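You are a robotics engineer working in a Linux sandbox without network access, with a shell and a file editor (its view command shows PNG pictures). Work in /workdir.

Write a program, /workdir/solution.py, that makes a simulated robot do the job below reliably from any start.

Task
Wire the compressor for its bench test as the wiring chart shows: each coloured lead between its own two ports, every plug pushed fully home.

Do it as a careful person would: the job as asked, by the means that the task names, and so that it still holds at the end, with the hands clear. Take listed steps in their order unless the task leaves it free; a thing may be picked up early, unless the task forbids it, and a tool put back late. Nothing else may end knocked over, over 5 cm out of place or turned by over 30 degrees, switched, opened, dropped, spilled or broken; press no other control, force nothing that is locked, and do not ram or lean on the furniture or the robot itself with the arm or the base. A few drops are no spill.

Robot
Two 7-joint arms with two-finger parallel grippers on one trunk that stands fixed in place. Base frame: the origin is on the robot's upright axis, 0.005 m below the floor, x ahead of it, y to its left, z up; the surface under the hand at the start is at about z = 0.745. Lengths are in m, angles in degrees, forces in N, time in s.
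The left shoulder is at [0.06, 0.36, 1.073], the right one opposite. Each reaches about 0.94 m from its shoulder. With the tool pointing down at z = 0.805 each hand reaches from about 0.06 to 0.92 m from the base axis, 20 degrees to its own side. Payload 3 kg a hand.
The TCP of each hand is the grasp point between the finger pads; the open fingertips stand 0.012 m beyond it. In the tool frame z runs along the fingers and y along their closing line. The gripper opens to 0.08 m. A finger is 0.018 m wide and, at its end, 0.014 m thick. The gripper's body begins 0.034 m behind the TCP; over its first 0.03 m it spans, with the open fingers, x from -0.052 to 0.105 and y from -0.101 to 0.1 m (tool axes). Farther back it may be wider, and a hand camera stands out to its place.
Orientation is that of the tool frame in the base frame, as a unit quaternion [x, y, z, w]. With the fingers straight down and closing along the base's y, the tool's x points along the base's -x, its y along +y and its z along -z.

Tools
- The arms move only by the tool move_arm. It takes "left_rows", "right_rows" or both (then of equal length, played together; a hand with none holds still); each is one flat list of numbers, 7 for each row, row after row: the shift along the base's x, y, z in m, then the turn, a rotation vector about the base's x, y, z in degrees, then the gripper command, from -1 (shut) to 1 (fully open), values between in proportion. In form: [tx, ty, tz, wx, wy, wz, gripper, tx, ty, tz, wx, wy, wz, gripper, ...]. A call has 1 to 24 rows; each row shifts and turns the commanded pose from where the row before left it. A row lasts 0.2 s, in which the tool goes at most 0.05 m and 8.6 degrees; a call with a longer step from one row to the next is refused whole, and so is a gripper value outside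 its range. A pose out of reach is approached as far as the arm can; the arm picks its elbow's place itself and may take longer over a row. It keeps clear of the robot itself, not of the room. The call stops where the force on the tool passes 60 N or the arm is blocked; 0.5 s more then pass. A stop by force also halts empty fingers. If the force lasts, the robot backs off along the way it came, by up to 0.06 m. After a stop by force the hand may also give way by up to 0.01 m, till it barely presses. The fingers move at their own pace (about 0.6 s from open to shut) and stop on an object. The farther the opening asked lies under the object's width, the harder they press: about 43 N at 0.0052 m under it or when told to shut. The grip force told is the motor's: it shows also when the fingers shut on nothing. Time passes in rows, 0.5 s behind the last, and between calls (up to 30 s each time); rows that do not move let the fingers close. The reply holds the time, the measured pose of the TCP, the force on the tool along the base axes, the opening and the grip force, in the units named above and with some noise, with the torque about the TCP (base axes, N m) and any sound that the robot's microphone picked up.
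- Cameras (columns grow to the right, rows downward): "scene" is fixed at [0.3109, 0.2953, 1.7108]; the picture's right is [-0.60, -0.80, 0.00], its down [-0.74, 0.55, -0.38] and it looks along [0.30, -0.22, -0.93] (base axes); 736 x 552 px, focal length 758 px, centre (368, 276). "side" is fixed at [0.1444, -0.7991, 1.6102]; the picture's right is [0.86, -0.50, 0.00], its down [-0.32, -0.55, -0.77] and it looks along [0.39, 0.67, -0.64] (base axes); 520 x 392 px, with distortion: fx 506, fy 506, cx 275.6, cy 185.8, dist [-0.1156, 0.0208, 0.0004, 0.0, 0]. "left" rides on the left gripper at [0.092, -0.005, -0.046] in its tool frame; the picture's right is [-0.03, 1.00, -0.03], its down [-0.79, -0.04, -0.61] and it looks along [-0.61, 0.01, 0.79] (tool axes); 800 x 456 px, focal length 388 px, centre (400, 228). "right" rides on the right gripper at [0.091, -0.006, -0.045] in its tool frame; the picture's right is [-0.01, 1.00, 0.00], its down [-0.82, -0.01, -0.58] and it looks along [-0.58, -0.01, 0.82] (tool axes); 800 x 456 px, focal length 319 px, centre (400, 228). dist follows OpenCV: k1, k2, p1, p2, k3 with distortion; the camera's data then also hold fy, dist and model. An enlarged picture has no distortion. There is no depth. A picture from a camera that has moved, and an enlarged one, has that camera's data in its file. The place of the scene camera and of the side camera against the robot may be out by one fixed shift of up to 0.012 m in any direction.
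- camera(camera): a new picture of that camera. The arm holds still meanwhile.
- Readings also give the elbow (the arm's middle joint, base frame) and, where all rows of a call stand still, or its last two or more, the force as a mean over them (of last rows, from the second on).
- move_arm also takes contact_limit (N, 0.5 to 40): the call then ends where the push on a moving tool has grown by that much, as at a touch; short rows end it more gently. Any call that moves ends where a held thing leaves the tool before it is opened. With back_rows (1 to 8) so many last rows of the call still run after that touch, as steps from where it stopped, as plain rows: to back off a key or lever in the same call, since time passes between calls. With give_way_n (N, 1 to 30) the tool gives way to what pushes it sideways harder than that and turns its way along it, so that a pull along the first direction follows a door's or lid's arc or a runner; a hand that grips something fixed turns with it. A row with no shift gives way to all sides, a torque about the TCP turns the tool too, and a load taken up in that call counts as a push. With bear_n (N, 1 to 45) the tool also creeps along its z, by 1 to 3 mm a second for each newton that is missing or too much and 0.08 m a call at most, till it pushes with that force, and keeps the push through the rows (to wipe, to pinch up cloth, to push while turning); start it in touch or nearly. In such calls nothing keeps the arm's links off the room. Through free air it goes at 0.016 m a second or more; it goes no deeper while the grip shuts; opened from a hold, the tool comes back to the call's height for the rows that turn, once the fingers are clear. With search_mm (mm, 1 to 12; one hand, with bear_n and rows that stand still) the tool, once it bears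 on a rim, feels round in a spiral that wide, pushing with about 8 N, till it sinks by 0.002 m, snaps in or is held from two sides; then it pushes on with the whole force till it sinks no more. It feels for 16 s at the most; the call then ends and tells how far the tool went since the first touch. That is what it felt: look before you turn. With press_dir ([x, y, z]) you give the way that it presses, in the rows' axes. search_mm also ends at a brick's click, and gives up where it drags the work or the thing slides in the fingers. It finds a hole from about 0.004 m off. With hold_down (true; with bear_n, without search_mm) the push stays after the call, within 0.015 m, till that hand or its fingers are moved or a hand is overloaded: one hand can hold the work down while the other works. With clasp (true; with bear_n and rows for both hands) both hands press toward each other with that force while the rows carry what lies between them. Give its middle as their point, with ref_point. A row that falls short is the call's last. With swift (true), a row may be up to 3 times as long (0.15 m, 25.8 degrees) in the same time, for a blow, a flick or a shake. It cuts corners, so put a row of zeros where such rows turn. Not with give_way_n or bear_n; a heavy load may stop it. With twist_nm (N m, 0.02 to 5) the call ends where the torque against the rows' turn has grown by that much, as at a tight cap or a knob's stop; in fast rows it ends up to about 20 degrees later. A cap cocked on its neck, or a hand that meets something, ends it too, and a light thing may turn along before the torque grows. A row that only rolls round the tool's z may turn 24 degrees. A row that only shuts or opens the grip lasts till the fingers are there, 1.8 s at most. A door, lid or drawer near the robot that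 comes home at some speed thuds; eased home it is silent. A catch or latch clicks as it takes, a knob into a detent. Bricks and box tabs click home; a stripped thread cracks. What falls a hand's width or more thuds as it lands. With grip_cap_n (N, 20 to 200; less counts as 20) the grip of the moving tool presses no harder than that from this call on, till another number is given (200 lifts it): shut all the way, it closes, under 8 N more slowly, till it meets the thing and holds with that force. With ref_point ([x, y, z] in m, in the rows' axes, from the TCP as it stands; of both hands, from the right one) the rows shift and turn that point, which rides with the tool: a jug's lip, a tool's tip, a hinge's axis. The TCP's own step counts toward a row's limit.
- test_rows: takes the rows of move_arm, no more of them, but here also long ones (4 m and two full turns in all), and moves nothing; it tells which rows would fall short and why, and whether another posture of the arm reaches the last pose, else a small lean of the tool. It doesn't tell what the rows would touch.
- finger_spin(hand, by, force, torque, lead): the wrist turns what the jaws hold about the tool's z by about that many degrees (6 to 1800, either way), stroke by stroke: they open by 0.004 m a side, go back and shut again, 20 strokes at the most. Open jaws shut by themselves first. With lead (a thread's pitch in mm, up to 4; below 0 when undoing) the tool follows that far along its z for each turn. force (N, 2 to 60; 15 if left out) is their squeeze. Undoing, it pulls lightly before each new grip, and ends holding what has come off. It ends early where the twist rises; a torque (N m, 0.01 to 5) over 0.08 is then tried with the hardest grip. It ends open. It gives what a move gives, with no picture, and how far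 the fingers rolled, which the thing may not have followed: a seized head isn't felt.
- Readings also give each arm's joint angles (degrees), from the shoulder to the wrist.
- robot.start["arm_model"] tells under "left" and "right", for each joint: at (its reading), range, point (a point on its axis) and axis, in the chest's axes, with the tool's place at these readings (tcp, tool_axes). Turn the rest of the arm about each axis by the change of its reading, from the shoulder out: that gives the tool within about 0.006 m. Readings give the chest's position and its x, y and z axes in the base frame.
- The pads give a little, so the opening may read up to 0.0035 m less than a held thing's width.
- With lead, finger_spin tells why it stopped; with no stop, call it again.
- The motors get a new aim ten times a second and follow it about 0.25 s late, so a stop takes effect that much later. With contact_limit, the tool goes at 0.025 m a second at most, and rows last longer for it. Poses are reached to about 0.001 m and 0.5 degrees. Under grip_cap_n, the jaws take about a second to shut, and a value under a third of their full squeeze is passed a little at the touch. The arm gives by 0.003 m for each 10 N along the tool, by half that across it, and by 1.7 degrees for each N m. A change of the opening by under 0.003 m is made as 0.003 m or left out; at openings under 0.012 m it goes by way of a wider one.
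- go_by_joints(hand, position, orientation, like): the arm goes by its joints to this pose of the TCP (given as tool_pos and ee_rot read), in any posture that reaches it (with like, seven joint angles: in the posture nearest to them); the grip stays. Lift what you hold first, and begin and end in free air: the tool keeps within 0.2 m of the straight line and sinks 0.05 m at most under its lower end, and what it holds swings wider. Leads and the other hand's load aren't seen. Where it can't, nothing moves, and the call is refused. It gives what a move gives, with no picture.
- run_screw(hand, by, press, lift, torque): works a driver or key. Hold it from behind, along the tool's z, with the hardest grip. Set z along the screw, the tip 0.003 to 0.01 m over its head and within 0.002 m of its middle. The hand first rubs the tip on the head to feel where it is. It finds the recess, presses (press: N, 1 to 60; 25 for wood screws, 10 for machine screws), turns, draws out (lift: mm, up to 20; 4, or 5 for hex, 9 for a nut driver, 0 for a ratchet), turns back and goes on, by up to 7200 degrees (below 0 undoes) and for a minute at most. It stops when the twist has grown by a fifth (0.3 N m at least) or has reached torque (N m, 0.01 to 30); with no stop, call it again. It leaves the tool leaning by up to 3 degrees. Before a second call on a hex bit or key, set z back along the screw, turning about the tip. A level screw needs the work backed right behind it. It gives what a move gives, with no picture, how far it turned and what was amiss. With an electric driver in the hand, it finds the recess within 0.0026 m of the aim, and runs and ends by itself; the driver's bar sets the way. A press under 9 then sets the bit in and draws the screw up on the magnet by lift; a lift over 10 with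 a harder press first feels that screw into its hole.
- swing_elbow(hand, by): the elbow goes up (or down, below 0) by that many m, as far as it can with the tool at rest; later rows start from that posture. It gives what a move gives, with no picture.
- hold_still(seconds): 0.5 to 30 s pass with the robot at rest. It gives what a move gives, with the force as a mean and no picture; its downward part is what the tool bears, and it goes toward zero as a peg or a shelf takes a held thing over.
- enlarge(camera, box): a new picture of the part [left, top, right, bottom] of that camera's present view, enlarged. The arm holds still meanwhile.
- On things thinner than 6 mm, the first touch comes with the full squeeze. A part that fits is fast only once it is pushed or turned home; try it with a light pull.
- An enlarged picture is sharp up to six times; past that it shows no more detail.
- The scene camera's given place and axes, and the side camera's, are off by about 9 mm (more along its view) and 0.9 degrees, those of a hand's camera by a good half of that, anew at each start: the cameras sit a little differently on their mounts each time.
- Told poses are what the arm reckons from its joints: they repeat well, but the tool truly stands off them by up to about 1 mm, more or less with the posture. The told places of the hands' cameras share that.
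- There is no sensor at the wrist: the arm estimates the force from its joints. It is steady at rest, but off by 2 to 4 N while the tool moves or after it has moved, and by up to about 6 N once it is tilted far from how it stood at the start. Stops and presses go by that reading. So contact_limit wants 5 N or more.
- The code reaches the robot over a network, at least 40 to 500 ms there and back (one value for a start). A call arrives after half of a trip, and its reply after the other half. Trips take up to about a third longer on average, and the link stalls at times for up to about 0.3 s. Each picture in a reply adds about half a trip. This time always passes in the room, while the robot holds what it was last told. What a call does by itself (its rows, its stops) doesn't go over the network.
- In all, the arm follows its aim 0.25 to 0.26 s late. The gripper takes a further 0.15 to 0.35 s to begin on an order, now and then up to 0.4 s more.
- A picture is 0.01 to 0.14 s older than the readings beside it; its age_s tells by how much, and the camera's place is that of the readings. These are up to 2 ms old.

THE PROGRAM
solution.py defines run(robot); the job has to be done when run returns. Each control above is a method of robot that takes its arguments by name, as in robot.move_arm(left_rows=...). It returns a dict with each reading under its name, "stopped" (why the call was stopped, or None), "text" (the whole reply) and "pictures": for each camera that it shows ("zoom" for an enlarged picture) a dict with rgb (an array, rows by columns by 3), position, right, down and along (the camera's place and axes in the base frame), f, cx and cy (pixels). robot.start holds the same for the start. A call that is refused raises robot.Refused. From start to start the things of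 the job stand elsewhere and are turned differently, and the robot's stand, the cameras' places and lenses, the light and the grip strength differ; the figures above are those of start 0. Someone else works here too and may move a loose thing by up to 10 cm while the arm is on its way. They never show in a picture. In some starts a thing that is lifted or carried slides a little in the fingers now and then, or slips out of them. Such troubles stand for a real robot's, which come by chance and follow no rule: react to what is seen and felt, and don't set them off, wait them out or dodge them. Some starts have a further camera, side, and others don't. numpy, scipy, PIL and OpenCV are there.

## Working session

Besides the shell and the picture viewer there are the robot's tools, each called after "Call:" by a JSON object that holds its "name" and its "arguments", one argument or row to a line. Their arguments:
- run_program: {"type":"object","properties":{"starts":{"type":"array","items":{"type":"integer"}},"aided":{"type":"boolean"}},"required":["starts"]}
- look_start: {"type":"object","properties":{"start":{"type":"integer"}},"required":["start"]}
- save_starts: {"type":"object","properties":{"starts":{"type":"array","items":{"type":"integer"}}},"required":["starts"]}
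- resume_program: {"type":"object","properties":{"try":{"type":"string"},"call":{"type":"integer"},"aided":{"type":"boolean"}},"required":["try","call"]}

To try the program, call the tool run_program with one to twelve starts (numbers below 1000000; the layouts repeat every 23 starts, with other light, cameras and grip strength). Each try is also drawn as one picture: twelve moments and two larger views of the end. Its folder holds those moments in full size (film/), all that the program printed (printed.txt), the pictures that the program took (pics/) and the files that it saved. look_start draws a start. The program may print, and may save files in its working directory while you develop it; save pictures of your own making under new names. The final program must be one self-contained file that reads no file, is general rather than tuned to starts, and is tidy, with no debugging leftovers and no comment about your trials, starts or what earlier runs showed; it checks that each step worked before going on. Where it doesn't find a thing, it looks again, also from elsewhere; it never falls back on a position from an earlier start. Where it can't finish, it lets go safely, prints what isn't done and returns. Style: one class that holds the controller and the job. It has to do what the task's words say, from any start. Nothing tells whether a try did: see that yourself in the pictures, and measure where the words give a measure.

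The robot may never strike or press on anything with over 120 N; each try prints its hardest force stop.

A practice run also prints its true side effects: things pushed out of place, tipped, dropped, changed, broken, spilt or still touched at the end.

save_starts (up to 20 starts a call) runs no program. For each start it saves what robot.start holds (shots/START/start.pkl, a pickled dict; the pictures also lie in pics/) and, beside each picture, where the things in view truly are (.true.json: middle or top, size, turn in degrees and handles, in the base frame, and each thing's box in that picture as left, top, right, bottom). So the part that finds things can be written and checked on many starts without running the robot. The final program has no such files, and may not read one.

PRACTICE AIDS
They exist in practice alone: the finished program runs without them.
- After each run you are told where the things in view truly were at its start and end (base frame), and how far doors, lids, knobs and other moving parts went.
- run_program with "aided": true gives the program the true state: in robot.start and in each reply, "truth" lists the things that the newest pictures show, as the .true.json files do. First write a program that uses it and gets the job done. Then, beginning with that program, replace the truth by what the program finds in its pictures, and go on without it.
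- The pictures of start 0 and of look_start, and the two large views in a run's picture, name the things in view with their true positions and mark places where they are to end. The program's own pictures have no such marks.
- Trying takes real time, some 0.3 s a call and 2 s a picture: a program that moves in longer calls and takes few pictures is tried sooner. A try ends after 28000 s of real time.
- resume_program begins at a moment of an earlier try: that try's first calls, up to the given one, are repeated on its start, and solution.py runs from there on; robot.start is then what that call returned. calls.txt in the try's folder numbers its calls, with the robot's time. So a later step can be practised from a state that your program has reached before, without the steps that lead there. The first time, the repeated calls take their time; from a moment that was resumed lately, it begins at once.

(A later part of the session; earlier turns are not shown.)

```bash
cd /workdir && sed -n 860,1302p final.py
```

```text
    def port_grasps(self, port, **values):
        """The grasps with which a plug can be brought into a port, the easiest first."""
        options = [(new_grasp(hand=hand, turn=turn, lean=lean, colour=self.colours[port], **values), cost)
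                   for hand in HANDS for turn, lean, cost in PLUG_STYLES]
        options.sort(key=lambda option: option[1] + self.stretch(option[0].hand, self.port_pose(port, option[0])))
        return [grasp for grasp, _ in options if self.reaches(grasp.hand, self.port_pose(port, grasp))]

    def bad_luck(self, grasp):
        """How often a grasp about there has failed."""
        return sum(failed.colour == grasp.colour and norm(failed.place - grasp.place) < 0.015
                   for failed in self.failures)

    def plugging_grasp(self, top, end):
        """A grasp from which a loose plug can go straight into its port; None if it doesn't lie fit for one."""
        if end.heading is not None and lookup(top, end.from_wired, end.place[None])[0] > 0.025:
            for grasp in self.port_grasps(end.port, place=end.place, heading=end.heading):
                if self.fits(grasp) and sum(clutter(top, grasp)) < 12 and self.bad_luck(grasp) < 2:
                    return grasp
        return None

    def shifting_grasp(self, top, end):
        """The cost of the best grasp, on a plug or on the cord, by which to draw an end out, and that grasp."""
        options = []
        for plug, behind in ((end, 0), (end.other, end.length)):
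            if plug.heading is not None:
                options += [new_grasp(place=plug.place, heading=plug.heading, behind=behind, lean=lean, roll=roll,
                                      opening=0.024, tip_height=0.004)
                            for lean, roll in ((0, 0), (12, 0), (-8, 0), (0, 5), (0, -5), (0, 9), (0, -9))]
        for i in range(18 if end.heading is not None else 8, len(end.way) - (70 if end.other.seated else 18), 4):
            options.append(new_grasp(place=end.way[i], heading=heading_of(end.way[i - 4] - end.way[i + 4]),
                                     behind=0.002 * i, on_plug=False, opening=0.014))
        best = np.inf, None
        for option in options:
            option.colour = end.colour
            beside, over, _, plugs = clutter(top, option)
            by_wired = max(0, 0.05 - lookup(top, end.from_wired, option.place[None])[0])
            cost = option.behind + 0.3 * self.bad_luck(option) + plugs / 30 + over / 60
            if option.on_plug:
                roll = abs(option.roll)
                cost += 0.002 * roll + beside * (1 + roll / 6) / 800 + min(1, 1200 * by_wired ** 2)
            else:
                cost += 0.3 + beside / 60 + 25 * by_wired
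            if option.on_plug and beside + over < 12:
                option.tip_height = 0.002
            for hand, turn in itertools.product(HANDS, (0, 180, -180)):
                grasp = varied(option, hand=hand, turn=turn)
                total = cost + 0.01 * abs(turn) / 180 + 0.06 * (HANDS[hand] != end.side)
                if total < best[0] and self.fits(grasp):
                    best = total, grasp
        return best

    def raking_grasp(self, top, end):
        """The cost of the best place to go down between the boxes and a cord close by them, and that place."""
        room = room_around(top, INKS)
        best = np.inf, None
        for i, hand in itertools.product(range(20, len(end.way) - 20, 5), HANDS):
            x, y = end.way[i]
            grasp = new_grasp(hand=hand, colour=end.colour, place=np.array([-0.02, y]), lean=30, opening=0)
            landing = lookup(top, room, spread(grasp.place, 0, 0, np.array([-0.012, 0, 0.012]))).min()
            track = lookup(top, end.from_wired, spread(grasp.place, 180, np.linspace(0, 0.16, 17), 0)).min()
            cost = (0.6 + abs(0.002 * i - 0.09) + 30 * max(0, 0.012 - landing) + 0.3 * self.bad_luck(grasp)
                    + 0.1 * self.stretch(hand, grasp_pose(grasp)))
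            if -0.11 < x < -0.012 and track > 0.04 and not end.other.seated and cost < best[0] and self.fits(grasp):
                best = cost, grasp
        return best

    def lane_place(self, end):
        """Where an end is to wait: the leads lie straight, side by side, the first one farthest from the boxes."""
        low, high = self.ground()
        outermost = max(low[0] + 0.015, self.shoulder("left")[0] + 0.32)
        half = end.length / 2 + 0.008
        middle = np.clip(self.ports[[end.port, end.other.port], 1].mean(), low[1] + half, high[1] - half)
        x = outermost + LANE_PITCH * self.lanes.get(end.colour, len(self.lanes))
        if end.other.seated:
            return np.array([x, self.ports[end.port, 1]])
        astray = end.other.place - (x, middle - end.side * half)
        return np.array([x, middle + end.side * half + (astray[1] - 0.016 * end.side) * (norm(astray) < 0.07)])

    def laid(self, end):
        """Whether an end still lies where it was last put down, near its place in its lane."""
        return (any(norm(end.place - place) < 0.05 for place in self.rests[end.port][-1:])
                and norm(end.place - self.lane_place(end)) < 0.1)

    def resting_pose(self, top, end, grasp, aim):
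        """Where to put a shifting grasp down, so that the end comes to lie in the open, near an aim."""
        pose = grasp_pose(varied(grasp, roll=0))
        spots = top.places[::6, ::6].reshape(-1, 2)
        spots = spots[self.open_ground(spots)]
        distance = norm(spots - self.shoulder(grasp.hand)[:2])
        beyond_middle = HANDS[grasp.hand] * (self.ports[-1, 1] / 2 - spots[:, 1])
        spots = spots[(distance > 0.315) & (distance < 0.72) & (beyond_middle < 0.13)]
        room = room_around(top, set(INKS) - {end.colour})
        pull = norm(end.place - spots) + 1e-6
        plugs = spots + (end.place - spots) * np.minimum(grasp.behind / pull, 1)[:, None]
        aim = aim - (0, end.side * grasp.behind * (not end.other.seated))
        cost = (norm((spots - aim) * (1, 1.5)) + 3 * norm(plugs - np.clip(plugs, *self.ground()))
                + (2 if grasp.behind else 7) * np.maximum(0.04 - lookup(top, room, plugs), 0)
                + 3 * np.maximum(0.035 - lookup(top, room, spots), 0)
                + sum(3 * np.maximum(0.05 - norm(plugs - place), 0) for place in self.rests[end.port][:-1]))
        if grasp.behind or self.laid(end):
            cost += 5 * np.maximum(grasp.behind + 0.04 - pull, 0)
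        if end.other.seated:
            cost += 50 * np.maximum(norm(spots - end.other.place + (0.04, 0)) - (end.length - grasp.behind - 0.08), 0)
        pose[:2] = spots[cost.argmin()]
        if grasp.behind:
            heading = nearest_turn(heading_of(end.place - pose[:2]) + (180 if grasp.on_plug else 0), grasp.heading)
        else:
            heading = (120 if end.other.seated else 90) * end.side
        pose[3] = np.clip(heading + grasp.turn, *self.headings(grasp.hand, pose, 12))
        return pose

    def shifting_step(self, top, ends, patience):
        """The step that draws the easiest of these ends out; None if that costs more than patience."""
        def with_drag(option):
            cost, _, end, _ = option
            return cost + max(0, norm(self.lane_place(end) - end.other.place) - end.length + 0.03)

        options = [(*choose(top, end), end, action) for end in ends
                   for choose, action in ((self.shifting_grasp, self.shift), (self.raking_grasp, self.rake))]
        options = [option for option in options if option[0] <= patience]
        if not options:
            return None
        _, grasp, end, action = min(options, key=with_drag)
        if action == self.rake:
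            return action, grasp
        self.lanes.setdefault(end.colour, len(self.lanes))
        return action, grasp, end, self.resting_pose(top, end, grasp, self.lane_place(end))

    def untwisting_step(self, top, ends, leads):
        """The step that lifts a plug across a lead that is twisted with this one, so that one crossing comes undone."""
        pairs = [(end, other) for end in ends for lead in leads if lead is not ends for other in lead]
        best = 1.2, None
        for end, other in pairs + [pair[::-1] for pair in pairs]:
            found = crossings(top, end.way, other.way)
            if len(found) < 2 or not found[0].on_top or found[0].other > found[1].other:
                continue
            cost, grasp = self.shifting_grasp(top, end)
            if grasp is None or grasp.behind:
                continue
            pivot = end.way[found[1].own]
            tail = other.way[max(0, found[1].other - found[1].own)] - pivot
            side = np.sign(nearest_turn(heading_of(tail) - heading_of(end.place - pivot)))
            swing = side * min(np.degrees(0.05 / norm(tail)), 23)
            aim = spread(pivot, heading_of(tail) + swing, 0.002 * found[1].own + 0.01, 0)
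            pose = self.resting_pose(top, end, grasp, aim)
            cost += norm(pose[:2] - end.place) + 3 * norm(pose[:2] - aim)
            if nearest_turn(heading_of(pose[:2] - pivot) - heading_of(tail)) / swing > 0.5 and cost < best[0]:
                best = cost, (self.untwist, grasp, pose)
        return best[1]

    def tidying_step(self, top, leads):
        """The next step in laying the leads out beyond the reach of the loops that wired leads make."""
        def lies_across(upper, lower):
            return [crossing.on_top for crossing in crossings(top, upper[0].way, lower[0].way)] == [True]

        leads = sorted(leads, key=lambda ends: (ends[0].colour not in self.lanes, ends[0].way[:, 0].mean()))
        waiting = [ends for ends in leads if ends[0].colour not in self.lanes]
        for patience, ends in itertools.product((0.5, 1.2), leads):
            step = None
            if ends[0].colour not in self.lanes:
                # The uppermost lead of a pile goes first, lest a lower one hook it.
                for _ in waiting:
                    ends = next((upper for upper in waiting if lies_across(upper, ends)), ends)
                if self.untwists < MOST_UNTWISTS:
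                    step = self.untwisting_step(top, ends, waiting)
            if self.shifts[ends[0].colour] < 6 and self.lanes.get(ends[0].colour, len(self.lanes)) < len(INKS) - 1:
                step = step or self.shifting_step(top, [end for end in ends if not self.laid(end)], patience)
            if step:
                return step
        return None

    def wiring_step(self, top, leads):
        """The next step in wiring the leads, one after the other, beginning with the one laid out last."""
        leads = sorted(leads, key=lambda ends: (self.shifts[ends[0].colour] // 10, len(ends),
                                                -self.lanes.get(ends[0].colour, len(INKS))))
        for patience, ends in itertools.product((1.2, 4), leads):
            ends = sorted(ends, key=lambda end: norm(end.other.place - self.ports[end.port, :2]))
            grasps = [self.plugging_grasp(top, end) for end in ends]
            ready = [(self.plug_in, grasp, end) for end, grasp in zip(ends, grasps) if grasp]
            if not ready or self.shifts[ends[0].colour] < 6:
                step = self.shifting_step(top, [end for end, grasp in zip(ends, grasps) if not grasp], patience)
                if step:
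                    return step
            if ready:
                return ready[0]
        return None

    def next_step(self, top):
        """What to do next, as an action and its arguments; None if there is nothing to be done."""
        leads = [self.find_lead(top, colour) for colour in INKS if self.seated_ends(colour) < 2]
        leads = [ends for ends in leads if ends]
        return (None if self.gaps else self.tidying_step(top, leads)) or self.wiring_step(top, leads)

    # Handling the leads

    def close_up(self, hand, place, height):
        """A map of what lies around a place at some height, from a hand that is close by."""
        view, drop = self.look(hand), (height - MAP_HEIGHT) * UP
        view = varied(view, position=view.position - drop, fingers=view.fingers - drop)
        top = table_map(view, place - 0.09, place + 0.09, self.ports)
        crop(top, *self.area)
        return top

    def go_down(self, grasp, pose, slack):
        """Lowers the open fingers gently to a pose; they may meet something up to slack above it."""
        above = raised(pose, pose[2] + 0.035)
        self.opening[grasp.hand] = grasp.opening
        self.move({grasp.hand: raised(above, self.pose(grasp.hand)[2])}, rest=3)
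        self.move({grasp.hand: above})
        self.check_pose(grasp.hand, above)
        self.move({grasp.hand: pose}, step=0.004, contact_limit=8)
        if self.pose(grasp.hand)[2] > pose[2] + slack:
            raise Hindered(f"something is in the way of the fingers at the {grasp.colour} lead")

    def pick(self, grasp, slack, goal):
        """Looks at a grasp from close by, corrects it and makes it, ready to go on to a goal."""
        hand, pose = grasp.hand, grasp_pose(grasp)
        self.summon(hand, raised(pose, HOVER), [pose, raised(pose, CARRY_HEIGHT), raised(goal, CARRY_HEIGHT), goal])
        find, height = (plugs_near, PLUG_RADIUS) if grasp.on_plug else (cord_near, MAP_HEIGHT)
        top = self.close_up(hand, grasp.place, height)
        found = [(place, nearest_turn(heading, grasp.heading))
                 for place, heading in find(top, grasp) + find(dyed(top, grasp.colour), grasp)
                 if norm(place - grasp.place) < 0.014 and abs(nearest_turn(heading - grasp.heading)) < 20]
        if not found:
            raise Hindered(f"the {grasp.colour} lead is no longer where it was")
        grasp.place, grasp.heading = found[0]
        self.go_down(grasp, grasp_pose(grasp), slack)
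        self.grip(hand, 0)
        self.check_hold(grasp)

    def holds(self, grasp):
        least, greatest = (0.009, 0.0155) if grasp.on_plug else (0.0008, 0.006)
        return self.opening[grasp.hand] == 0 and least < self.reading[grasp.hand + "_gripper_width"] < greatest

    def check_hold(self, grasp):
        if not self.holds(grasp):
            raise Hindered(f"the {grasp.colour} lead is not in the fingers")

    def carry(self, grasp, goal):
        """Moves what is held, never pulling hard on its cord."""
        caught = self.move({grasp.hand: goal}, contact_limit=12)
        self.check_hold(grasp)
        if caught:
            raise Hindered(f"the {grasp.colour} lead is caught")

    def let_go(self, hand, opening):
        """Opens the fingers as far as there is room, lifts them clear and opens them fully."""
        self.grip(hand, opening)
        pose = self.pose(hand)
        pose[0], pose[2] = min(pose[0], -0.035), max(pose[2], HOVER)
        if self.move({hand: pose}, contact_limit=10):
            raise Hindered("the fingers are caught")
        self.grip(hand, FULL_OPENING)

    def transfer(self, grasp, pose):
        """Takes a lead and puts it down at another pose."""
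        self.pick(grasp, 0.0045 if grasp.on_plug else 0.002, pose)
        self.carry(grasp, raised(grasp_pose(grasp), CARRY_HEIGHT))
        self.carry(grasp, raised(pose, 0.05))
        self.move({grasp.hand: raised(pose, pose[2] + 0.001)}, step=0.004, contact_limit=8)
        self.let_go(grasp.hand, 0.038)

    def shift(self, grasp, end, pose):
        self.shifts[end.colour] += 1
        self.transfer(grasp, pose)
        if not grasp.behind:
            self.rests[end.port].append(pose[:2])

    def untwist(self, grasp, pose):
        self.untwists += 1
        self.transfer(grasp, pose)

    def rake(self, grasp):
        """Goes down with shut fingers right before the boxes and pushes the cord that lies there outward."""
        pose = grasp_pose(grasp)
        goal = np.array([-0.15, *pose[1:]])
        self.shifts[grasp.colour] += 1
        self.summon(grasp.hand, raised(pose, TRAVEL_HEIGHT), [pose, goal])
        self.go_down(grasp, pose, 0.005)
        self.move({grasp.hand: goal}, contact_limit=15)
        self.nudge(grasp.hand, (0.004, 0, 0.004))
        self.move({grasp.hand: raised(self.pose(grasp.hand), TRAVEL_HEIGHT)}, step=0.02)

    def plug_in(self, grasp, end):
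        """Takes a plug, brings it to its port and pushes it home."""
        hand, home = grasp.hand, self.port_pose(end.port, grasp)
        self.pick(grasp, 0.002, home)
        home[2] = self.ports[end.port, 2] + self.pose(hand)[2] - self.reading[hand + "_gripper_width"] / 2
        home[1:3] += self.drifts[hand]
        far, nearer, near = (home - [PIN_LENGTH + gap, 0, 0, 0, 0, 0] for gap in (0.013, 0.008, 0.003))
        for goal in (raised(grasp_pose(grasp), CARRY_HEIGHT), raised(far, CARRY_HEIGHT), far):
            self.carry(grasp, goal)
        self.check_pose(hand, far)
        self.snapped = False
        self.doubtful.add(end.port)
        self.latched.discard(end.port)
        for goal in (nearer, near):
            self.move({hand: goal}, step=0.003, rest=1)
        unloaded = self.force(hand)
        self.move({hand: np.array([home[0], *self.pose(hand)[1:]])}, step=0.002, contact_limit=8)
        touch = self.pose(hand)
        if touch[0] < home[0] - ON_THE_FACE:
            in_hole = self.move({hand: touch}, rest=3, bear_n=12, search_mm=6, press_dir=self.frame()[:, 0].tolist())
            if not in_hole and self.pose(hand)[0] < min(touch[0] + 0.002, home[0] - ON_THE_FACE):
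                raise Hindered(f"the {grasp.colour} plug did not find its port")
        self.push(hand, unloaded)
        if self.snapped:
            self.latched.add(end.port)
            self.drifts[hand] = self.drifts[hand] + 0.4 * np.clip((self.pose(hand) - home)[1:3], -0.0015, 0.0015)
        elif self.pose(hand)[0] < home[0] - 0.007:
            raise Hindered(f"the {grasp.colour} plug did not go in")
        self.let_go(hand, PORT_OPENING)

    def push(self, hand, unloaded):
        """Pushes a plug on in small steps, giving way to the sides, till it snaps in; then eases off."""
        for _ in range(26):
            force = self.force(hand)
            shift = 0.002 if norm(force) < 30 else 0.001, *0.0001 * (force - unloaded)[1:]
            if self.snapped or norm(force) > 51 or self.nudge(hand, shift):
                break
        self.nudge(hand, (0.0003, 0.0001, 0.0001) * (self.force(hand) - unloaded))

    def seat_gap(self, port):
        """How far the plug in a port stands out, seen from close by; None if no view shows a plug there."""
        seat = self.ports[port, :2] - (GRIP_BACK, 0)
        hand = "left" if port < len(self.ports) / 2 else "right"
        gaps = []
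        for x, y in ((-0.12, 0), (-0.15, 0.05), (-0.10, -0.05)):
            self.summon(hand, np.array([x, seat[1] + y, TRAVEL_HEIGHT, 0, 24, 0]))
            top = self.close_up(hand, seat, self.ports[port, 2])
            # Against the box's shadow the sheen on a dark barrel looks like metal.
            shaded = np.all(np.abs(top.places - self.ports[port, :2]) < (0.018, 0.007), axis=2)
            top.labels[shaded & (top.labels == LABEL["metal"])] = LABEL[self.colours[port]]
            for plug in find_plugs(top, self.colours[port]):
                if np.all(np.abs(seat - plug.place) < (0.014, 0.005)) and abs(nearest_turn(plug.heading)) < 20:
                    gaps.append(seat[0] - plug.place[0])
            if min(gaps, default=np.inf) <= HOME_GAP:
                break
        return min(gaps, default=None)

    def press_home(self, port, gap):
        """Shuts the fingers behind the barrel of a plug that stands out and pushes it in."""
        self.grasp = grasp = self.port_grasps(port, place=self.ports[port, :2], opening=PORT_OPENING)[0]
        pose = self.port_pose(port, grasp) - [gap + 0.025, 0, 0, 0, 0, 0]
        self.summon(grasp.hand, raised(pose, TRAVEL_HEIGHT), [pose])
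        self.go_down(grasp, pose, 0.003)
        self.grip(grasp.hand, 0.004)
        self.snapped = False
        self.push(grasp.hand, self.force(grasp.hand))
        self.tugged.discard(port)
        if self.snapped:
            self.latched.add(port)
        self.let_go(grasp.hand, PORT_OPENING)

    def is_home(self, port):
        return port in self.latched - self.tugged and self.gaps.get(port, np.inf) <= HOME_GAP

    def check_seat(self, port):
        """Looks whether a port has its plug, and presses that home if it stands out or has not snapped in."""
        gap = self.seat_gap(port)
        self.doubtful.discard(port)
        self.gaps.pop(port, None)
        for presses_left in (2, 1, 0):
            if gap is not None:
                self.gaps[port] = gap
                if presses_left and not self.is_home(port):
                    self.press_home(port, gap)
                    gap = self.seat_gap(port)

    def recover(self, grasp):
        """After a step has failed: puts back what the hand still holds and lifts the hand clear."""
        self.failures.append(grasp)
        hand, start = grasp.hand, grasp_pose(grasp)
        pose = self.pose(hand)
        if self.holds(grasp) and norm(pose[:3] - start[:3]) > 0.01:
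            if self.doubtful:
                pose[0] = -GRIP_BACK - PIN_LENGTH - 0.013
                self.move({hand: pose}, contact_limit=40)
                pose[2] = CARRY_HEIGHT
            for goal in (pose, raised(start, pose[2]), start):
                if self.move({hand: goal}, contact_limit=10):
                    self.move({hand: raised(self.pose(hand), start[2])}, step=0.004, contact_limit=8)
                    break
        self.let_go(hand, max(grasp.opening, PORT_OPENING))

    # The job

    def advance(self):
        """Does the next step; returns False if none is left."""
        if self.grasp:
            self.recover(self.grasp)
            return True
        if self.doubtful:
            self.check_seat(min(self.doubtful))
            return True
        for place in SURVEY_PLACES if len(self.gaps) < len(self.ports) else ():
            step = self.next_step(self.survey(place))
            if step:
                action, self.grasp, *details = step
                self.inspected = False
                action(self.grasp, *details)
                return True
        if not self.inspected:
            self.doubtful, self.inspected = set(self.gaps), True
        return bool(self.doubtful)

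    def wire(self):
        """Gets to know the bench, then works step by step till every plug has been seen home."""
        self.find_ports()
        self.colours = self.read_chart()
        self.calibrate()
        self.feel_table()
        for _ in range(MOST_STEPS):
            try:
                if not self.advance():
                    return
                self.grasp = None
            except (Hindered, self.robot.Refused) as trouble:
                print(f"A step failed and will be tried anew: {trouble}")

    def withdraw(self):
        """Lets go of what is still held and takes both hands clear."""
        if self.grasp:
            self.recover(self.grasp)
        for hand in HANDS if self.ports is not None else ():
            self.travel(hand, self.mirrored(hand, PARKING))

    def do_job(self):
        """Wires the compressor, withdraws and tells what is not done."""
        for part in (self.wire, self.withdraw):
            try:
                part()
            except (Hindered, self.robot.Refused) as trouble:
                print(f"Stopped: {trouble}")
        missing = [str(port + 1) for port in range(sum(BOXES)) if not self.is_home(port)]
        if missing:
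            print(f"Not done: no plug is home in ports {', '.join(missing)}, counted from the left.")
        else:
            print("All leads are wired as the chart shows.")


def run(robot):
    Wiring(robot).do_job()
```

```bash
cd /workdir && grep '## END' runs/015_*/calls.log | cut -c1-200; grep -n -i -B12 -A3 thud runs/015_start83/calls.log | cut -c1-220 | head -50
```

```text
runs/015_start100/calls.log:## END home 12 steps 34 fails 0 origin [0.7593 0.3221 0.7347] 1.3 port z 0.0309
runs/015_start82/calls.log:## END home 12 steps 28 fails 0 origin [0.7826 0.3954 0.7341] 3.8 port z 0.029
runs/015_start83/calls.log:## END home 12 steps 38 fails 2 origin [0.7553 0.3849 0.7407] -1.1 port z 0.0313
runs/015_start85/calls.log:## END home 12 steps 26 fails 0 origin [0.752  0.3237 0.7337] -0.1 port z 0.0288
runs/015_start88/calls.log:## END home 12 steps 32 fails 0 origin [0.7067 0.4889 0.7471] 5.0 port z 0.0316
runs/015_start89/calls.log:## END home 12 steps 28 fails 0 origin [0.7555 0.3964 0.746 ] 6.2 port z 0.0293
runs/015_start92/calls.log:## END home 12 steps 28 fails 0 origin [0.7598 0.3236 0.7441] -3.6 port z 0.032
runs/015_start93/calls.log:## END home 12 steps 26 fails 0 origin [0.7593 0.386  0.7336] 5.0 port z 0.0292
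runs/015_start94/calls.log:## END home 12 steps 27 fails 0 origin [0.8155 0.3297 0.7322] -2.8 port z 0.0284
runs/015_start96/calls.log:## END home 12 steps 27 fails 0 origin [0.7672 0.3564 0.7424] 3.8 port z 0.028
runs/015_start97/calls.log:## END home 12 steps 25 fails 0 origin [0.7728 0.3226 0.7412] 0.6 port z 0.0282
runs/015_start98/calls.log:## END home 12 steps 33 fails 0 origin [0.7961 0.2798 0.7491] -2.4 port z 0.0286
149-138 None enlarge {'camera': 'right', 'box': [243, 140, 639, 337]}  
150-## cross 4 bro/bla=O bro/blu=U bla/yel=U blu/yel=U
151-## STEP 4 shift red right plug at [-0.131 -0.566] hd -82 turn 0 lean 12 roll 0 behind 0.00 -> 10 [-0.324 -0.545] cpu 1.8
152-139 232.9 move_arm   l n3 p[0.5663, 0.429, 1.1613] F[-0.2, -2.4, -1.3] w0.0799 q[11, -16, -18, 125, -4, 58, -185] el0.39 
153-140 235.7 go_by_joints   r n0 p[0.6131, -0.1787, 0.8803] F[-0.9, -0.1, 1.2] w0.0799 q[33, 23, -13, 118, -8, 42, -69] el-0.27 
154-141 237.0 move_arm   r n3 p[0.6134, -0.1781, 0.8163] F[-0.1, -0.7, -1.5] w0.0799 q[33, 30, -12, 117, -8, 36, -68] el-0.25 
155-142 None camera {'camera': 'right'}  
156-143 239.0 move_arm   r n4 p[0.6115, -0.1784, 0.8167] F[0.0, -1.0, -1.0] w0.0243 q[33, 30, -12, 117, -9, 35, -67] el-0.25 
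157-144 239.9 move_arm   r n1 p[0.612, -0.1788, 0.791] F[-0.3, -0.7, 0.9] w0.0243 q[32, 33, -12, 117, -8, 32, -67] el-0.24 
158-145 242.4 move_arm {'contact_limit': 8}  r n9 p[0.6123, -0.1786, 0.7553] F[-0.1, -0.9, 0.3] w0.0243 q[31, 38, -11, 115, -8, 30, -66] el-0.24 
159-146 243.9 move_arm   r n2 p[0.6123, -0.1787, 0.7553] F[-0.2, -0.9, 0.2] w0.0132 q[31, 38, -11, 115, -8, 30, -66] el-0.24 
160-## refit [-1.5 -0. ] 0.0 miss [ 0.6 -0.1 -0.2] w 0.0132
161:147 247.6 move_arm {'contact_limit': 12}  r n2 p[0.6112, -0.1791, 0.8203] F[-0.8, 0.0, -1.1] w0.0000 q[31, 29, -11, 117, -9, 36, -68] el-0.26 {'stopped': 'stopped in row 2 (right hand): the held thing left the tool; 
162-## TROUBLE the red lead is not in the fingers
163-148 249.0 move_arm   r n2 p[0.6112, -0.1791, 0.8203] F[-0.8, 0.0, -1.2] w0.0240 q[31, 29, -11, 117, -9, 36, -68] el-0.26 
164-149 250.0 move_arm {'contact_limit': 10}  r n1 p[0.6112, -0.1791, 0.8203] F[-0.8, 0.0, -1.2] w0.0240 q[31, 29, -11, 117, -9, 36, -68] el-0.26 
```

```bash
cd /workdir && cp -r src src_015 && cp solution.py dev_015.py && cp final.py solution.py && python3 smoke.py 1 2>&1 | tail -3; md5sum solution.py final.py
```

```text
A step failed and will be tried anew: the fingers are caught
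A step failed and will be tried anew: the fingers are caught
Not done: no plug is home in ports 1, 2, 4, 5, 6, 7, 9, 10, 11, 12, counted from the left.
1e1470f41f12a8e671f49154d22b259b  solution.py
1e1470f41f12a8e671f49154d22b259b  final.py
```

Call:
{"name": "run_program", "arguments": {
  "starts": [101,102,103,104,107,109,110,113,114,118,122,123]
}}

```text
start 101: the program ran to its end; ended at 1533 s after 875 calls; force stops 0; side effects: none; picture: runs/016_start101/film.png
truly, at the start (base frame, m): brown test lead middle [0.722, 0.276, 0.738]; brown test plug middle [0.704, 0.465, 0.742], turned -1.0 degrees; brown test plug middle [0.741, 0.086, 0.742], turned -4.0 degrees; black test lead middle [0.683, 0.07, 0.741]; black test plug middle [0.665, 0.335, 0.742], turned -1.0 degrees; black test plug middle [0.672, -0.192, 0.742], turned 167.0 degrees; blue test lead middle [0.7, 0.117, 0.739]; blue test plug middle [0.75, 0.353, 0.742], turned -18.0 degrees; blue test plug middle [0.646, -0.117, 0.742], turned 166.0 degrees; red test lead middle [0.595, 0.026, 0.738]; red test plug middle [0.598, 0.247, 0.742], turned -179.0 degrees; red test plug middle [0.593, -0.196, 0.742], turned 24.0 degrees; yellow test lead middle [0.538, 0.132, 0.739]; yellow test plug middle [0.48, 0.346, 0.742], turned -169.0 degrees; yellow test plug middle [0.584, -0.083, 0.743], turned -11.0 degrees; green test lead middle [0.596, 0.199, 0.739]
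truly, at the end (base frame, m): brown test lead middle [0.655, 0.27, 0.75]; brown test plug middle [0.749, 0.356, 0.766], turned 4.0 degrees; brown test plug middle [0.757, 0.19, 0.766], turned -88.0 degrees; black test lead middle [0.642, 0.001, 0.747]; black test plug middle [0.759, 0.15, 0.766], turned 87.0 degrees; black test plug middle [0.773, -0.139, 0.766], turned -145.0 degrees; blue test lead middle [0.642, 0.183, 0.748]; blue test plug middle [0.751, 0.315, 0.766], turned 92.0 degrees; blue test plug middle [0.763, 0.066, 0.766], turned 94.0 degrees; red test lead middle [0.66, -0.081, 0.75]; red test plug middle [0.765, 0.025, 0.766], turned -33.0 degrees; red test plug middle [0.776, -0.18, 0.766], turned -92.0 degrees; yellow test lead middle [0.662, -0.121, 0.75]; yellow test plug middle [0.767, -0.016, 0.766], turned -76.0 degrees; yellow test plug middle [0.777, -0.221, 0.766], turned -91.0 degrees; green test lead middle [0.631, 0.083, 0.748]
All leads are wired as the chart shows.

start 102: the program ran to its end; ended at 1374 s after 772 calls; force stops 0; side effects: none; picture: runs/016_start102/film.png
truly, at the start (base frame, m): brown test lead middle [0.722, 0.155, 0.741]; brown test plug middle [0.727, 0.347, 0.745], turned -3.0 degrees; brown test plug middle [0.716, -0.036, 0.745], turned -2.0 degrees; black test lead middle [0.745, 0.001, 0.741]; black test plug middle [0.759, 0.267, 0.745], turned 11.0 degrees; black test plug middle [0.731, -0.265, 0.745], turned 22.0 degrees; blue test lead middle [0.659, 0.14, 0.741]; blue test plug middle [0.662, 0.381, 0.745], turned 18.0 degrees; blue test plug middle [0.655, -0.102, 0.745], turned 16.0 degrees; red test lead middle [0.6, -0.017, 0.741]; red test plug middle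 [0.614, 0.204, 0.745], turned 180.0 degrees; red test plug middle [0.588, -0.238, 0.745], turned -7.0 degrees; yellow test lead middle [0.597, 0.111, 0.743]; yellow test plug middle [0.606, 0.332, 0.745], turned -4.0 degrees; yellow test plug middle [0.577, -0.11, 0.745], turned 177.0 degrees; green test lead middle [0.576, -0.003, 0.741]
truly, at the end (base frame, m): brown test lead middle [0.688, 0.226, 0.753]; brown test plug middle [0.788, 0.305, 0.769], turned 87.0 degrees; brown test plug middle [0.783, 0.14, 0.769], turned 88.0 degrees; black test lead middle [0.652, -0.04, 0.749]; black test plug middle [0.781, 0.099, 0.769], turned -56.0 degrees; black test plug middle [0.772, -0.19, 0.769], turned -114.0 degrees; blue test lead middle [0.666, 0.143, 0.752]; blue test plug middle [0.787, 0.264, 0.769], turned -112.0 degrees; blue test plug middle [0.777, 0.016, 0.769], turned 144.0 degrees; red test lead middle [0.663, -0.122, 0.752]; red test plug middle [0.776, -0.026, 0.769], turned 59.0 degrees; red test plug middle [0.769, -0.231, 0.769], turned -103.0 degrees; yellow test lead middle [0.661, -0.163, 0.753]; yellow test plug middle [0.775, -0.067, 0.769], turned -62.0 degrees; yellow test plug middle [0.768, -0.272, 0.769], turned 87.0 degrees; green test lead middle [0.648, 0.043, 0.752]
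All leads are wired as the chart shows.

start 103: the program ran to its end; ended at 1340 s after 780 calls; force stops 0; side effects: none; picture: runs/016_start103/film.png
truly, at the start (base frame, m): brown test lead middle [0.724, 0.197, 0.745]; brown test plug middle [0.725, 0.387, 0.748], turned -9.0 degrees; brown test plug middle [0.694, 0.01, 0.748], turned -30.0 degrees; black test lead middle [0.712, 0.133, 0.743]; black test plug middle [0.684, 0.396, 0.748], turned 0.0 degrees; black test plug middle [0.742, -0.13, 0.748], turned 0.0 degrees; blue test lead middle [0.645, 0.156, 0.743]; blue test plug middle [0.627, 0.396, 0.748], turned 17.0 degrees; blue test plug middle [0.663, -0.084, 0.748], turned 17.0 degrees; red test lead middle [0.631, -0.017, 0.743]; red test plug middle [0.601, 0.202, 0.748], turned 10.0 degrees; red test plug middle [0.662, -0.235, 0.748], turned 12.0 degrees; yellow test lead middle [0.554, 0.136, 0.743]; yellow test plug middle [0.575, 0.35, 0.748], turned -19.0 degrees; yellow test plug middle [0.587, -0.081, 0.748], turned 10.0 degrees; green test lead middle [0.518, 0.127, 0.743]
truly, at the end (base frame, m): brown test lead middle [0.677, 0.28, 0.755]; brown test plug middle [0.772, 0.364, 0.77], turned 90.0 degrees; brown test plug middle [0.775, 0.199, 0.77], turned 91.0 degrees; black test lead middle [0.656, 0.017, 0.751]; black test plug middle [0.776, 0.16, 0.77], turned 26.0 degrees; black test plug middle [0.78, -0.131, 0.77], turned -107.0 degrees; blue test lead middle [0.661, 0.199, 0.754]; blue test plug middle [0.773, 0.324, 0.77], turned -33.0 degrees; blue test plug middle [0.778, 0.074, 0.77], turned -94.0 degrees; red test lead middle [0.671, -0.068, 0.755]; red test plug middle [0.779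, 0.034, 0.77], turned -19.0 degrees; red test plug middle [0.782, -0.17, 0.77], turned -92.0 degrees; yellow test lead middle [0.672, -0.106, 0.755]; yellow test plug middle [0.78, -0.005, 0.77], turned 64.0 degrees; yellow test plug middle [0.783, -0.21, 0.77], turned -144.0 degrees; green test lead middle [0.647, 0.096, 0.754]
All leads are wired as the chart shows.

start 104: the program ran to its end; ended at 1390 s after 771 calls; force stops 0; side effects: none; picture: runs/016_start104/film.png
truly, at the start (base frame, m): brown test lead middle [0.759, 0.183, 0.739]; brown test plug middle [0.744, 0.373, 0.743], turned 2.0 degrees; brown test plug middle [0.774, -0.008, 0.743], turned 4.0 degrees; black test lead middle [0.709, 0.128, 0.739]; black test plug middle [0.68, 0.392, 0.743], turned 15.0 degrees; black test plug middle [0.738, -0.137, 0.743], turned 25.0 degrees; blue test lead middle [0.658, 0.035, 0.739]; blue test plug middle [0.634, 0.275, 0.743], turned 27.0 degrees; blue test plug middle [0.681, -0.205, 0.743], turned 64.0 degrees; red test lead middle [0.625, -0.051, 0.739]; red test plug middle [0.616, 0.17, 0.743], turned 4.0 degrees; red test plug middle [0.633, -0.272, 0.743], turned 5.0 degrees; yellow test lead middle [0.561, 0.169, 0.74]; yellow test plug middle [0.497, 0.377, 0.743], turned -169.0 degrees; yellow test plug middle [0.694, 0.007, 0.743], turned -16.0 degrees; green test lead middle [0.577, 0.166, 0.739]
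truly, at the end (base frame, m): brown test lead middle [0.681, 0.249, 0.751]; brown test plug middle [0.775, 0.336, 0.766], turned -86.0 degrees; brown test plug middle [0.782, 0.171, 0.766], turned -116.0 degrees; black test lead middle [0.669, -0.018, 0.747]; black test plug middle [0.786, 0.13, 0.766], turned 2.0 degrees; black test plug middle [0.799, -0.159, 0.766], turned -107.0 degrees; blue test lead middle [0.667, 0.167, 0.75]; blue test plug middle [0.777, 0.295, 0.766], turned 38.0 degrees; blue test plug middle [0.788, 0.046, 0.766], turned -90.0 degrees; red test lead middle [0.686, -0.099, 0.751]; red test plug middle [0.791, 0.006, 0.766], turned 53.0 degrees; red test plug middle [0.8, -0.199, 0.766], turned -97.0 degrees; yellow test lead middle [0.688, -0.138, 0.752]; yellow test plug middle [0.793, -0.035, 0.767], turned 61.0 degrees; yellow test plug middle [0.802, -0.239, 0.766], turned -135.0 degrees; green test lead middle [0.658, 0.065, 0.749]
All leads are wired as the chart shows.

start 107: the program ran to its end; ended at 1652 s after 942 calls; force stops 0; side effects: none; picture: runs/016_start107/film.png
truly, at the start (base frame, m): brown test lead middle [0.696, 0.255, 0.751]; brown test plug middle [0.669, 0.446, 0.756], turned 4.0 degrees; brown test plug middle [0.722, 0.065, 0.756], turned 7.0 degrees; black test lead middle [0.653, 0.216, 0.751]; black test plug middle [0.604, 0.479, 0.756], turned 26.0 degrees; black test plug middle [0.701, -0.047, 0.756], turned 37.0 degrees; blue test lead middle [0.737, 0.093, 0.751]; blue test plug middle [0.72, 0.335, 0.756], turned 26.0 degrees; blue test plug middle [0.753, -0.148, 0.756], turned 22.0 degrees; red test lead middle [0.56, 0.096, 0.751]; red test plug middle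 [0.478, 0.302, 0.756], turned 14.0 degrees; red test plug middle [0.636, -0.111, 0.756], turned 19.0 degrees; yellow test lead middle [0.614, 0.246, 0.751]; yellow test plug middle [0.564, 0.462, 0.756], turned 19.0 degrees; yellow test plug middle [0.664, 0.029, 0.756], turned 23.0 degrees; green test lead middle [0.552, 0.062, 0.752]
truly, at the end (base frame, m): brown test lead middle [0.636, 0.312, 0.766]; brown test plug middle [0.724, 0.406, 0.78], turned -81.0 degrees; brown test plug middle [0.744, 0.241, 0.78], turned -126.0 degrees; black test lead middle [0.643, 0.044, 0.76]; black test plug middle [0.749, 0.2, 0.78], turned -74.0 degrees; black test plug middle [0.785, -0.086, 0.78], turned -92.0 degrees; blue test lead middle [0.63, 0.229, 0.761]; blue test plug middle [0.729, 0.365, 0.78], turned 66.0 degrees; blue test plug middle [0.759, 0.118, 0.78], turned 98.0 degrees; red test lead middle [0.667, -0.037, 0.765]; red test plug middle [0.764, 0.077, 0.78], turned -70.0 degrees; red test plug middle [0.79, -0.128, 0.78], turned -82.0 degrees; yellow test lead middle [0.672, -0.076, 0.763]; yellow test plug middle [0.769, 0.035, 0.78], turned 4.0 degrees; yellow test plug middle [0.794, -0.169, 0.78], turned -83.0 degrees; green test lead middle [0.626, 0.125, 0.762]
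A step failed and will be tried anew: the blue plug did not find its port
All leads are wired as the chart shows.

start 109: the program ran to its end; ended at 1343 s after 700 calls; force stops 0; side effects: none; picture: runs/016_start109/film.png
truly, at the start (base frame, m): brown test lead middle [0.765, 0.215, 0.747]; brown test plug middle [0.764, 0.405, 0.751], turned -4.0 degrees; brown test plug middle [0.766, 0.025, 0.751], turned -3.0 degrees; black test lead middle [0.711, 0.024, 0.746]; black test plug middle [0.744, 0.287, 0.751], turned 0.0 degrees; black test plug middle [0.678, -0.24, 0.751], turned 27.0 degrees; blue test lead middle [0.679, 0.189, 0.746]; blue test plug middle [0.679, 0.429, 0.751], turned 12.0 degrees; blue test plug middle [0.678, -0.052, 0.751], turned 12.0 degrees; red test lead middle [0.641, 0.048, 0.747]; red test plug middle [0.619, 0.267, 0.751], turned -59.0 degrees; red test plug middle [0.662, -0.171, 0.751], turned 21.0 degrees; yellow test lead middle [0.596, 0.176, 0.747]; yellow test plug middle [0.599, 0.395, 0.751], turned -8.0 degrees; yellow test plug middle [0.601, -0.044, 0.751], turned -10.0 degrees; green test lead middle [0.616, 0.053, 0.747]
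truly, at the end (base frame, m): brown test lead middle [0.684, 0.254, 0.758]; brown test plug middle [0.779, 0.337, 0.773], turned 65.0 degrees; brown test plug middle [0.784, 0.173, 0.773], turned -89.0 degrees; black test lead middle [0.668, -0.014, 0.754]; black test plug middle [0.785, 0.134, 0.773], turned -2.0 degrees; black test plug middle [0.795, -0.157, 0.773], turned 117.0 degrees; blue test lead middle [0.67, 0.171, 0.757]; blue test plug middle [0.78, 0.298, 0.773], turned 68.0 degrees; blue test plug middle [0.788, 0.047, 0.773], turned -92.0 degrees; red test lead middle [0.685, -0.094, 0.758]; red test plug middle [0.791, 0.009, 0.773], turned -82.0 degrees; red test plug middle [0.797, -0.196, 0.773], turned -95.0 degrees; yellow test lead middle [0.686, -0.133, 0.758]; yellow test plug middle [0.792, -0.03, 0.773], turned 0.0 degrees; yellow test plug middle [0.798, -0.234, 0.773], turned 75.0 degrees; green test lead middle [0.66, 0.069, 0.755]
All leads are wired as the chart shows.

start 110: the program ran to its end; ended at 1533 s after 729 calls; force stops 0; side effects: none; picture: runs/016_start110/film.png
truly, at the start (base frame, m): brown test lead middle [0.735, 0.067, 0.733]; brown test plug middle [0.748, 0.257, 0.737], turned -9.0 degrees; brown test plug middle [0.722, -0.123, 0.737], turned -6.0 degrees; black test lead middle [0.667, 0.122, 0.732]; black test plug middle [0.655, 0.387, 0.737], turned 6.0 degrees; black test plug middle [0.678, -0.144, 0.737], turned 22.0 degrees; blue test lead middle [0.651, 0.05, 0.733]; blue test plug middle [0.718, 0.28, 0.737], turned 132.0 degrees; blue test plug middle [0.618, -0.188, 0.737], turned 163.0 degrees; red test lead middle [0.557, -0.027, 0.733]; red test plug middle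 [0.584, 0.188, 0.737], turned -15.0 degrees; red test plug middle [0.569, -0.246, 0.737], turned 2.0 degrees; yellow test lead middle [0.584, 0.093, 0.734]; yellow test plug middle [0.613, 0.31, 0.737], turned 170.0 degrees; yellow test plug middle [0.492, -0.096, 0.737], turned -71.0 degrees; green test lead middle [0.525, 0.023, 0.732]
truly, at the end (base frame, m): brown test lead middle [0.681, 0.218, 0.745]; brown test plug middle [0.785, 0.293, 0.76], turned 87.0 degrees; brown test plug middle [0.771, 0.129, 0.76], turned 87.0 degrees; black test lead middle [0.64, -0.046, 0.74]; black test plug middle [0.772, 0.089, 0.76], turned -27.0 degrees; black test plug middle [0.753, -0.201, 0.76], turned -102.0 degrees; blue test lead middle [0.66, 0.135, 0.743]; blue test plug middle [0.783, 0.253, 0.76], turned -83.0 degrees; blue test plug middle [0.766, 0.004, 0.76], turned -114.0 degrees; red test lead middle [0.648, -0.129, 0.744]; red test plug middle [0.764, -0.036, 0.76], turned 40.0 degrees; red test plug middle [0.75, -0.241, 0.76], turned -100.0 degrees; yellow test lead middle [0.645, -0.167, 0.745]; yellow test plug middle [0.761, -0.076, 0.76], turned 64.0 degrees; yellow test plug middle [0.748, -0.28, 0.76], turned -139.0 degrees; green test lead middle [0.639, 0.036, 0.743]
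All leads are wired as the chart shows.

start 113: the program ran to its end; ended at 2101 s after 1026 calls; force stops 0; side effects: none; picture: runs/016_start113/film.png
truly, at the start (base frame, m): brown test lead middle [0.723, 0.14, 0.749]; brown test plug middle [0.702, 0.33, 0.753], turned 2.0 degrees; brown test plug middle [0.744, -0.049, 0.753], turned 4.0 degrees; black test lead middle [0.683, 0.06, 0.749]; black test plug middle [0.641, 0.322, 0.753], turned 2.0 degrees; black test plug middle [0.735, -0.2, 0.753], turned 18.0 degrees; blue test lead middle [0.661, 0.211, 0.75]; blue test plug middle [0.638, 0.448, 0.753], turned -176.0 degrees; blue test plug middle [0.611, -0.015, 0.753], turned -92.0 degrees; red test lead middle [0.624, 0.026, 0.749]; red test plug middle [0.594, 0.245, 0.753], turned 19.0 degrees; red test plug middle [0.654, -0.192, 0.753], turned 13.0 degrees; yellow test lead middle [0.588, 0.196, 0.749]; yellow test plug middle [0.586, 0.417, 0.753], turned 3.0 degrees; yellow test plug middle [0.589, -0.025, 0.753], turned 2.0 degrees; green test lead middle [0.526, 0.073, 0.749]
truly, at the end (base frame, m): brown test lead middle [0.645, 0.306, 0.761]; brown test plug middle [0.734, 0.397, 0.776], turned -82.0 degrees; brown test plug middle [0.75, 0.233, 0.776], turned -109.0 degrees; black test lead middle [0.646, 0.039, 0.757]; black test plug middle [0.754, 0.193, 0.776], turned -42.0 degrees; black test plug middle [0.782, -0.095, 0.776], turned -88.0 degrees; blue test lead middle [0.636, 0.222, 0.76]; blue test plug middle [0.738, 0.357, 0.776], turned -24.0 degrees; blue test plug middle [0.763, 0.109, 0.776], turned 84.0 degrees; red test lead middle [0.668, -0.043, 0.76]; red test plug middle [0.767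, 0.069, 0.776], turned 23.0 degrees; red test plug middle [0.787, -0.135, 0.776], turned -90.0 degrees; yellow test lead middle [0.672, -0.081, 0.761]; yellow test plug middle [0.771, 0.029, 0.776], turned -76.0 degrees; yellow test plug middle [0.791, -0.175, 0.776], turned -82.0 degrees; green test lead middle [0.631, 0.119, 0.76]
A step failed and will be tried anew: the blue plug did not find its port
Not done: no plug is home in ports 6, counted from the left.

start 114: the program ran to its end; ended at 1452 s after 830 calls; force stops 0; side effects: none; picture: runs/016_start114/film.png
truly, at the start (base frame, m): brown test lead middle [0.744, 0.316, 0.745]; brown test plug middle [0.743, 0.505, 0.748], turned -7.0 degrees; brown test plug middle [0.745, 0.127, 0.748], turned -5.0 degrees; black test lead middle [0.711, 0.098, 0.745]; black test plug middle [0.674, 0.359, 0.748], turned 12.0 degrees; black test plug middle [0.748, -0.164, 0.748], turned 18.0 degrees; blue test lead middle [0.662, 0.214, 0.745]; blue test plug middle [0.662, 0.454, 0.748], turned 6.0 degrees; blue test plug middle [0.669, -0.024, 0.748], turned -175.0 degrees; red test lead middle [0.661, -0.003, 0.747]; red test plug middle [0.572, 0.191, 0.749], turned 36.0 degrees; red test plug middle [0.689, -0.218, 0.748], turned -176.0 degrees; yellow test lead middle [0.54, 0.277, 0.745]; yellow test plug middle [0.491, 0.491, 0.748], turned 14.0 degrees; yellow test plug middle [0.592, 0.064, 0.748], turned -168.0 degrees; green test lead middle [0.602, 0.183, 0.744]
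truly, at the end (base frame, m): brown test lead middle [0.669, 0.311, 0.756]; brown test plug middle [0.759, 0.4, 0.77], turned -83.0 degrees; brown test plug middle [0.772, 0.237, 0.77], turned 137.0 degrees; black test lead middle [0.666, 0.046, 0.752]; black test plug middle [0.775, 0.2, 0.77], turned -11.0 degrees; black test plug middle [0.799, -0.092, 0.77], turned 110.0 degrees; blue test lead middle [0.661, 0.228, 0.755]; blue test plug middle [0.762, 0.363, 0.77], turned 60.0 degrees; blue test plug middle [0.784, 0.111, 0.77], turned -86.0 degrees; red test lead middle [0.687, -0.035, 0.755]; red test plug middle [0.787, 0.074, 0.77], turned -29.0 degrees; red test plug middle [0.803, -0.129, 0.77], turned -93.0 degrees; yellow test lead middle [0.69, -0.07, 0.756]; yellow test plug middle [0.79, 0.037, 0.77], turned 31.0 degrees; yellow test plug middle [0.806, -0.166, 0.77], turned -83.0 degrees; green test lead middle [0.655, 0.127, 0.753]
All leads are wired as the chart shows.

start 118: the program ran to its end; ended at 1486 s after 791 calls; force stops 0; side effects: none; picture: runs/016_start118/film.png
truly, at the start (base frame, m): brown test lead middle [0.736, 0.224, 0.748]; brown test plug middle [0.765, 0.412, 0.748], turned -9.0 degrees; brown test plug middle [0.696, 0.039, 0.752], turned 173.0 degrees; black test lead middle [0.691, 0.062, 0.744]; black test plug middle [0.665, 0.326, 0.748], turned 8.0 degrees; black test plug middle [0.72, -0.201, 0.748], turned 20.0 degrees; blue test lead middle [0.719, 0.249, 0.744]; blue test plug middle [0.731, 0.487, 0.748], turned -5.0 degrees; blue test plug middle [0.715, 0.011, 0.748], turned 0.0 degrees; red test lead middle [0.602, 0.038, 0.744]; red test plug middle [0.621, 0.256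, 0.748], turned 2.0 degrees; red test plug middle [0.585, -0.181, 0.748], turned -5.0 degrees; yellow test lead middle [0.575, 0.329, 0.745]; yellow test plug middle [0.574, 0.549, 0.748], turned 179.0 degrees; yellow test plug middle [0.579, 0.109, 0.749], turned -73.0 degrees; green test lead middle [0.588, 0.162, 0.745]
truly, at the end (base frame, m): brown test lead middle [0.675, 0.313, 0.758]; brown test plug middle [0.775, 0.39, 0.771], turned -90.0 degrees; brown test plug middle [0.769, 0.226, 0.771], turned -110.0 degrees; black test lead middle [0.64, 0.048, 0.753]; black test plug middle [0.768, 0.187, 0.771], turned -46.0 degrees; black test plug middle [0.757, -0.104, 0.771], turned -109.0 degrees; blue test lead middle [0.655, 0.232, 0.753]; blue test plug middle [0.773, 0.351, 0.771], turned 50.0 degrees; blue test plug middle [0.766, 0.1, 0.771], turned -95.0 degrees; red test lead middle [0.651, -0.034, 0.756]; red test plug middle [0.764, 0.062, 0.771], turned 0.0 degrees; red test plug middle [0.756, -0.143, 0.771], turned 92.0 degrees; yellow test lead middle [0.65, -0.071, 0.758]; yellow test plug middle [0.763, 0.023, 0.771], turned 24.0 degrees; yellow test plug middle [0.755, -0.181, 0.771], turned -57.0 degrees; green test lead middle [0.638, 0.13, 0.755]
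All leads are wired as the chart shows.

start 122: the program ran to its end; ended at 1399 s after 780 calls; force stops 0; side effects: none; picture: runs/016_start122/film.png
truly, at the start (base frame, m): brown test lead middle [0.693, 0.15, 0.74]; brown test plug middle [0.706, 0.341, 0.744], turned -5.0 degrees; brown test plug middle [0.68, -0.041, 0.744], turned -4.0 degrees; black test lead middle [0.661, 0.014, 0.739]; black test plug middle [0.67, 0.28, 0.744], turned 12.0 degrees; black test plug middle [0.652, -0.253, 0.744], turned 23.0 degrees; blue test lead middle [0.618, 0.189, 0.74]; blue test plug middle [0.646, 0.43, 0.744], turned 12.0 degrees; blue test plug middle [0.59, -0.051, 0.744], turned 10.0 degrees; red test lead middle [0.57, 0.02, 0.74]; red test plug middle [0.573, 0.242, 0.744], turned 5.0 degrees; red test plug middle [0.567, -0.202, 0.744], turned 9.0 degrees; yellow test lead middle [0.564, 0.178, 0.74]; yellow test plug middle [0.581, 0.399, 0.744], turned -1.0 degrees; yellow test plug middle [0.547, -0.043, 0.744], turned -1.0 degrees; green test lead middle [0.536, 0.175, 0.739]
truly, at the end (base frame, m): brown test lead middle [0.65, 0.269, 0.752]; brown test plug middle [0.754, 0.345, 0.768], turned -93.0 degrees; brown test plug middle [0.743, 0.179, 0.768], turned 92.0 degrees; black test lead middle [0.608, 0.004, 0.747]; black test plug middle [0.74, 0.138, 0.768], turned -24.0 degrees; black test plug middle [0.722, -0.15, 0.768], turned 118.0 degrees; blue test lead middle [0.626, 0.188, 0.751]; blue test plug middle [0.75, 0.304, 0.768], turned -69.0 degrees; blue test plug middle [0.733, 0.055, 0.768], turned -104.0 degrees; red test lead middle [0.617, -0.072, 0.751]; red test plug middle [0.731, 0.014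, 0.768], turned 56.0 degrees; red test plug middle [0.719, -0.191, 0.768], turned 91.0 degrees; yellow test lead middle [0.612, -0.119, 0.751]; yellow test plug middle [0.728, -0.027, 0.768], turned 30.0 degrees; yellow test plug middle [0.715, -0.232, 0.768], turned -114.0 degrees; green test lead middle [0.605, 0.086, 0.751]
All leads are wired as the chart shows.

start 123: the program ran to its end; ended at 1629 s after 967 calls; force stops 0; side effects: none; picture: runs/016_start123/film.png
truly, at the start (base frame, m): brown test lead middle [0.746, 0.208, 0.739]; brown test plug middle [0.756, 0.398, 0.742], turned 173.0 degrees; brown test plug middle [0.714, 0.022, 0.742], turned -21.0 degrees; black test lead middle [0.698, 0.002, 0.738]; black test plug middle [0.721, 0.264, 0.742], turned 178.0 degrees; black test plug middle [0.678, -0.263, 0.742], turned -8.0 degrees; blue test lead middle [0.709, 0.126, 0.739]; blue test plug middle [0.657, 0.353, 0.742], turned -180.0 degrees; blue test plug middle [0.739, -0.099, 0.742], turned -17.0 degrees; red test lead middle [0.525, 0.017, 0.738]; red test plug middle [0.477, 0.234, 0.742], turned 13.0 degrees; red test plug middle [0.572, -0.199, 0.742], turned -74.0 degrees; yellow test lead middle [0.593, 0.137, 0.739]; yellow test plug middle [0.607, 0.357, 0.742], turned -4.0 degrees; yellow test plug middle [0.581, -0.083, 0.742], turned 178.0 degrees; green test lead middle [0.57, -0.038, 0.738]
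truly, at the end (base frame, m): brown test lead middle [0.653, 0.238, 0.752]; brown test plug middle [0.749, 0.322, 0.766], turned -85.0 degrees; brown test plug middle [0.753, 0.157, 0.766], turned -116.0 degrees; black test lead middle [0.633, -0.028, 0.746]; black test plug middle [0.754, 0.116, 0.766], turned 21.0 degrees; black test plug middle [0.76, -0.173, 0.766], turned -92.0 degrees; blue test lead middle [0.638, 0.154, 0.748]; blue test plug middle [0.749, 0.281, 0.766], turned 90.0 degrees; blue test plug middle [0.754, 0.032, 0.766], turned 92.0 degrees; red test lead middle [0.648, -0.11, 0.753]; red test plug middle [0.756, -0.009, 0.766], turned 32.0 degrees; red test plug middle [0.761, -0.214, 0.766], turned 86.0 degrees; yellow test lead middle [0.649, -0.153, 0.749]; yellow test plug middle [0.757, -0.05, 0.766], turned -54.0 degrees; yellow test plug middle [0.761, -0.255, 0.766], turned -91.0 degrees; green test lead middle [0.624, 0.052, 0.749]
All leads are wired as the chart shows.
```

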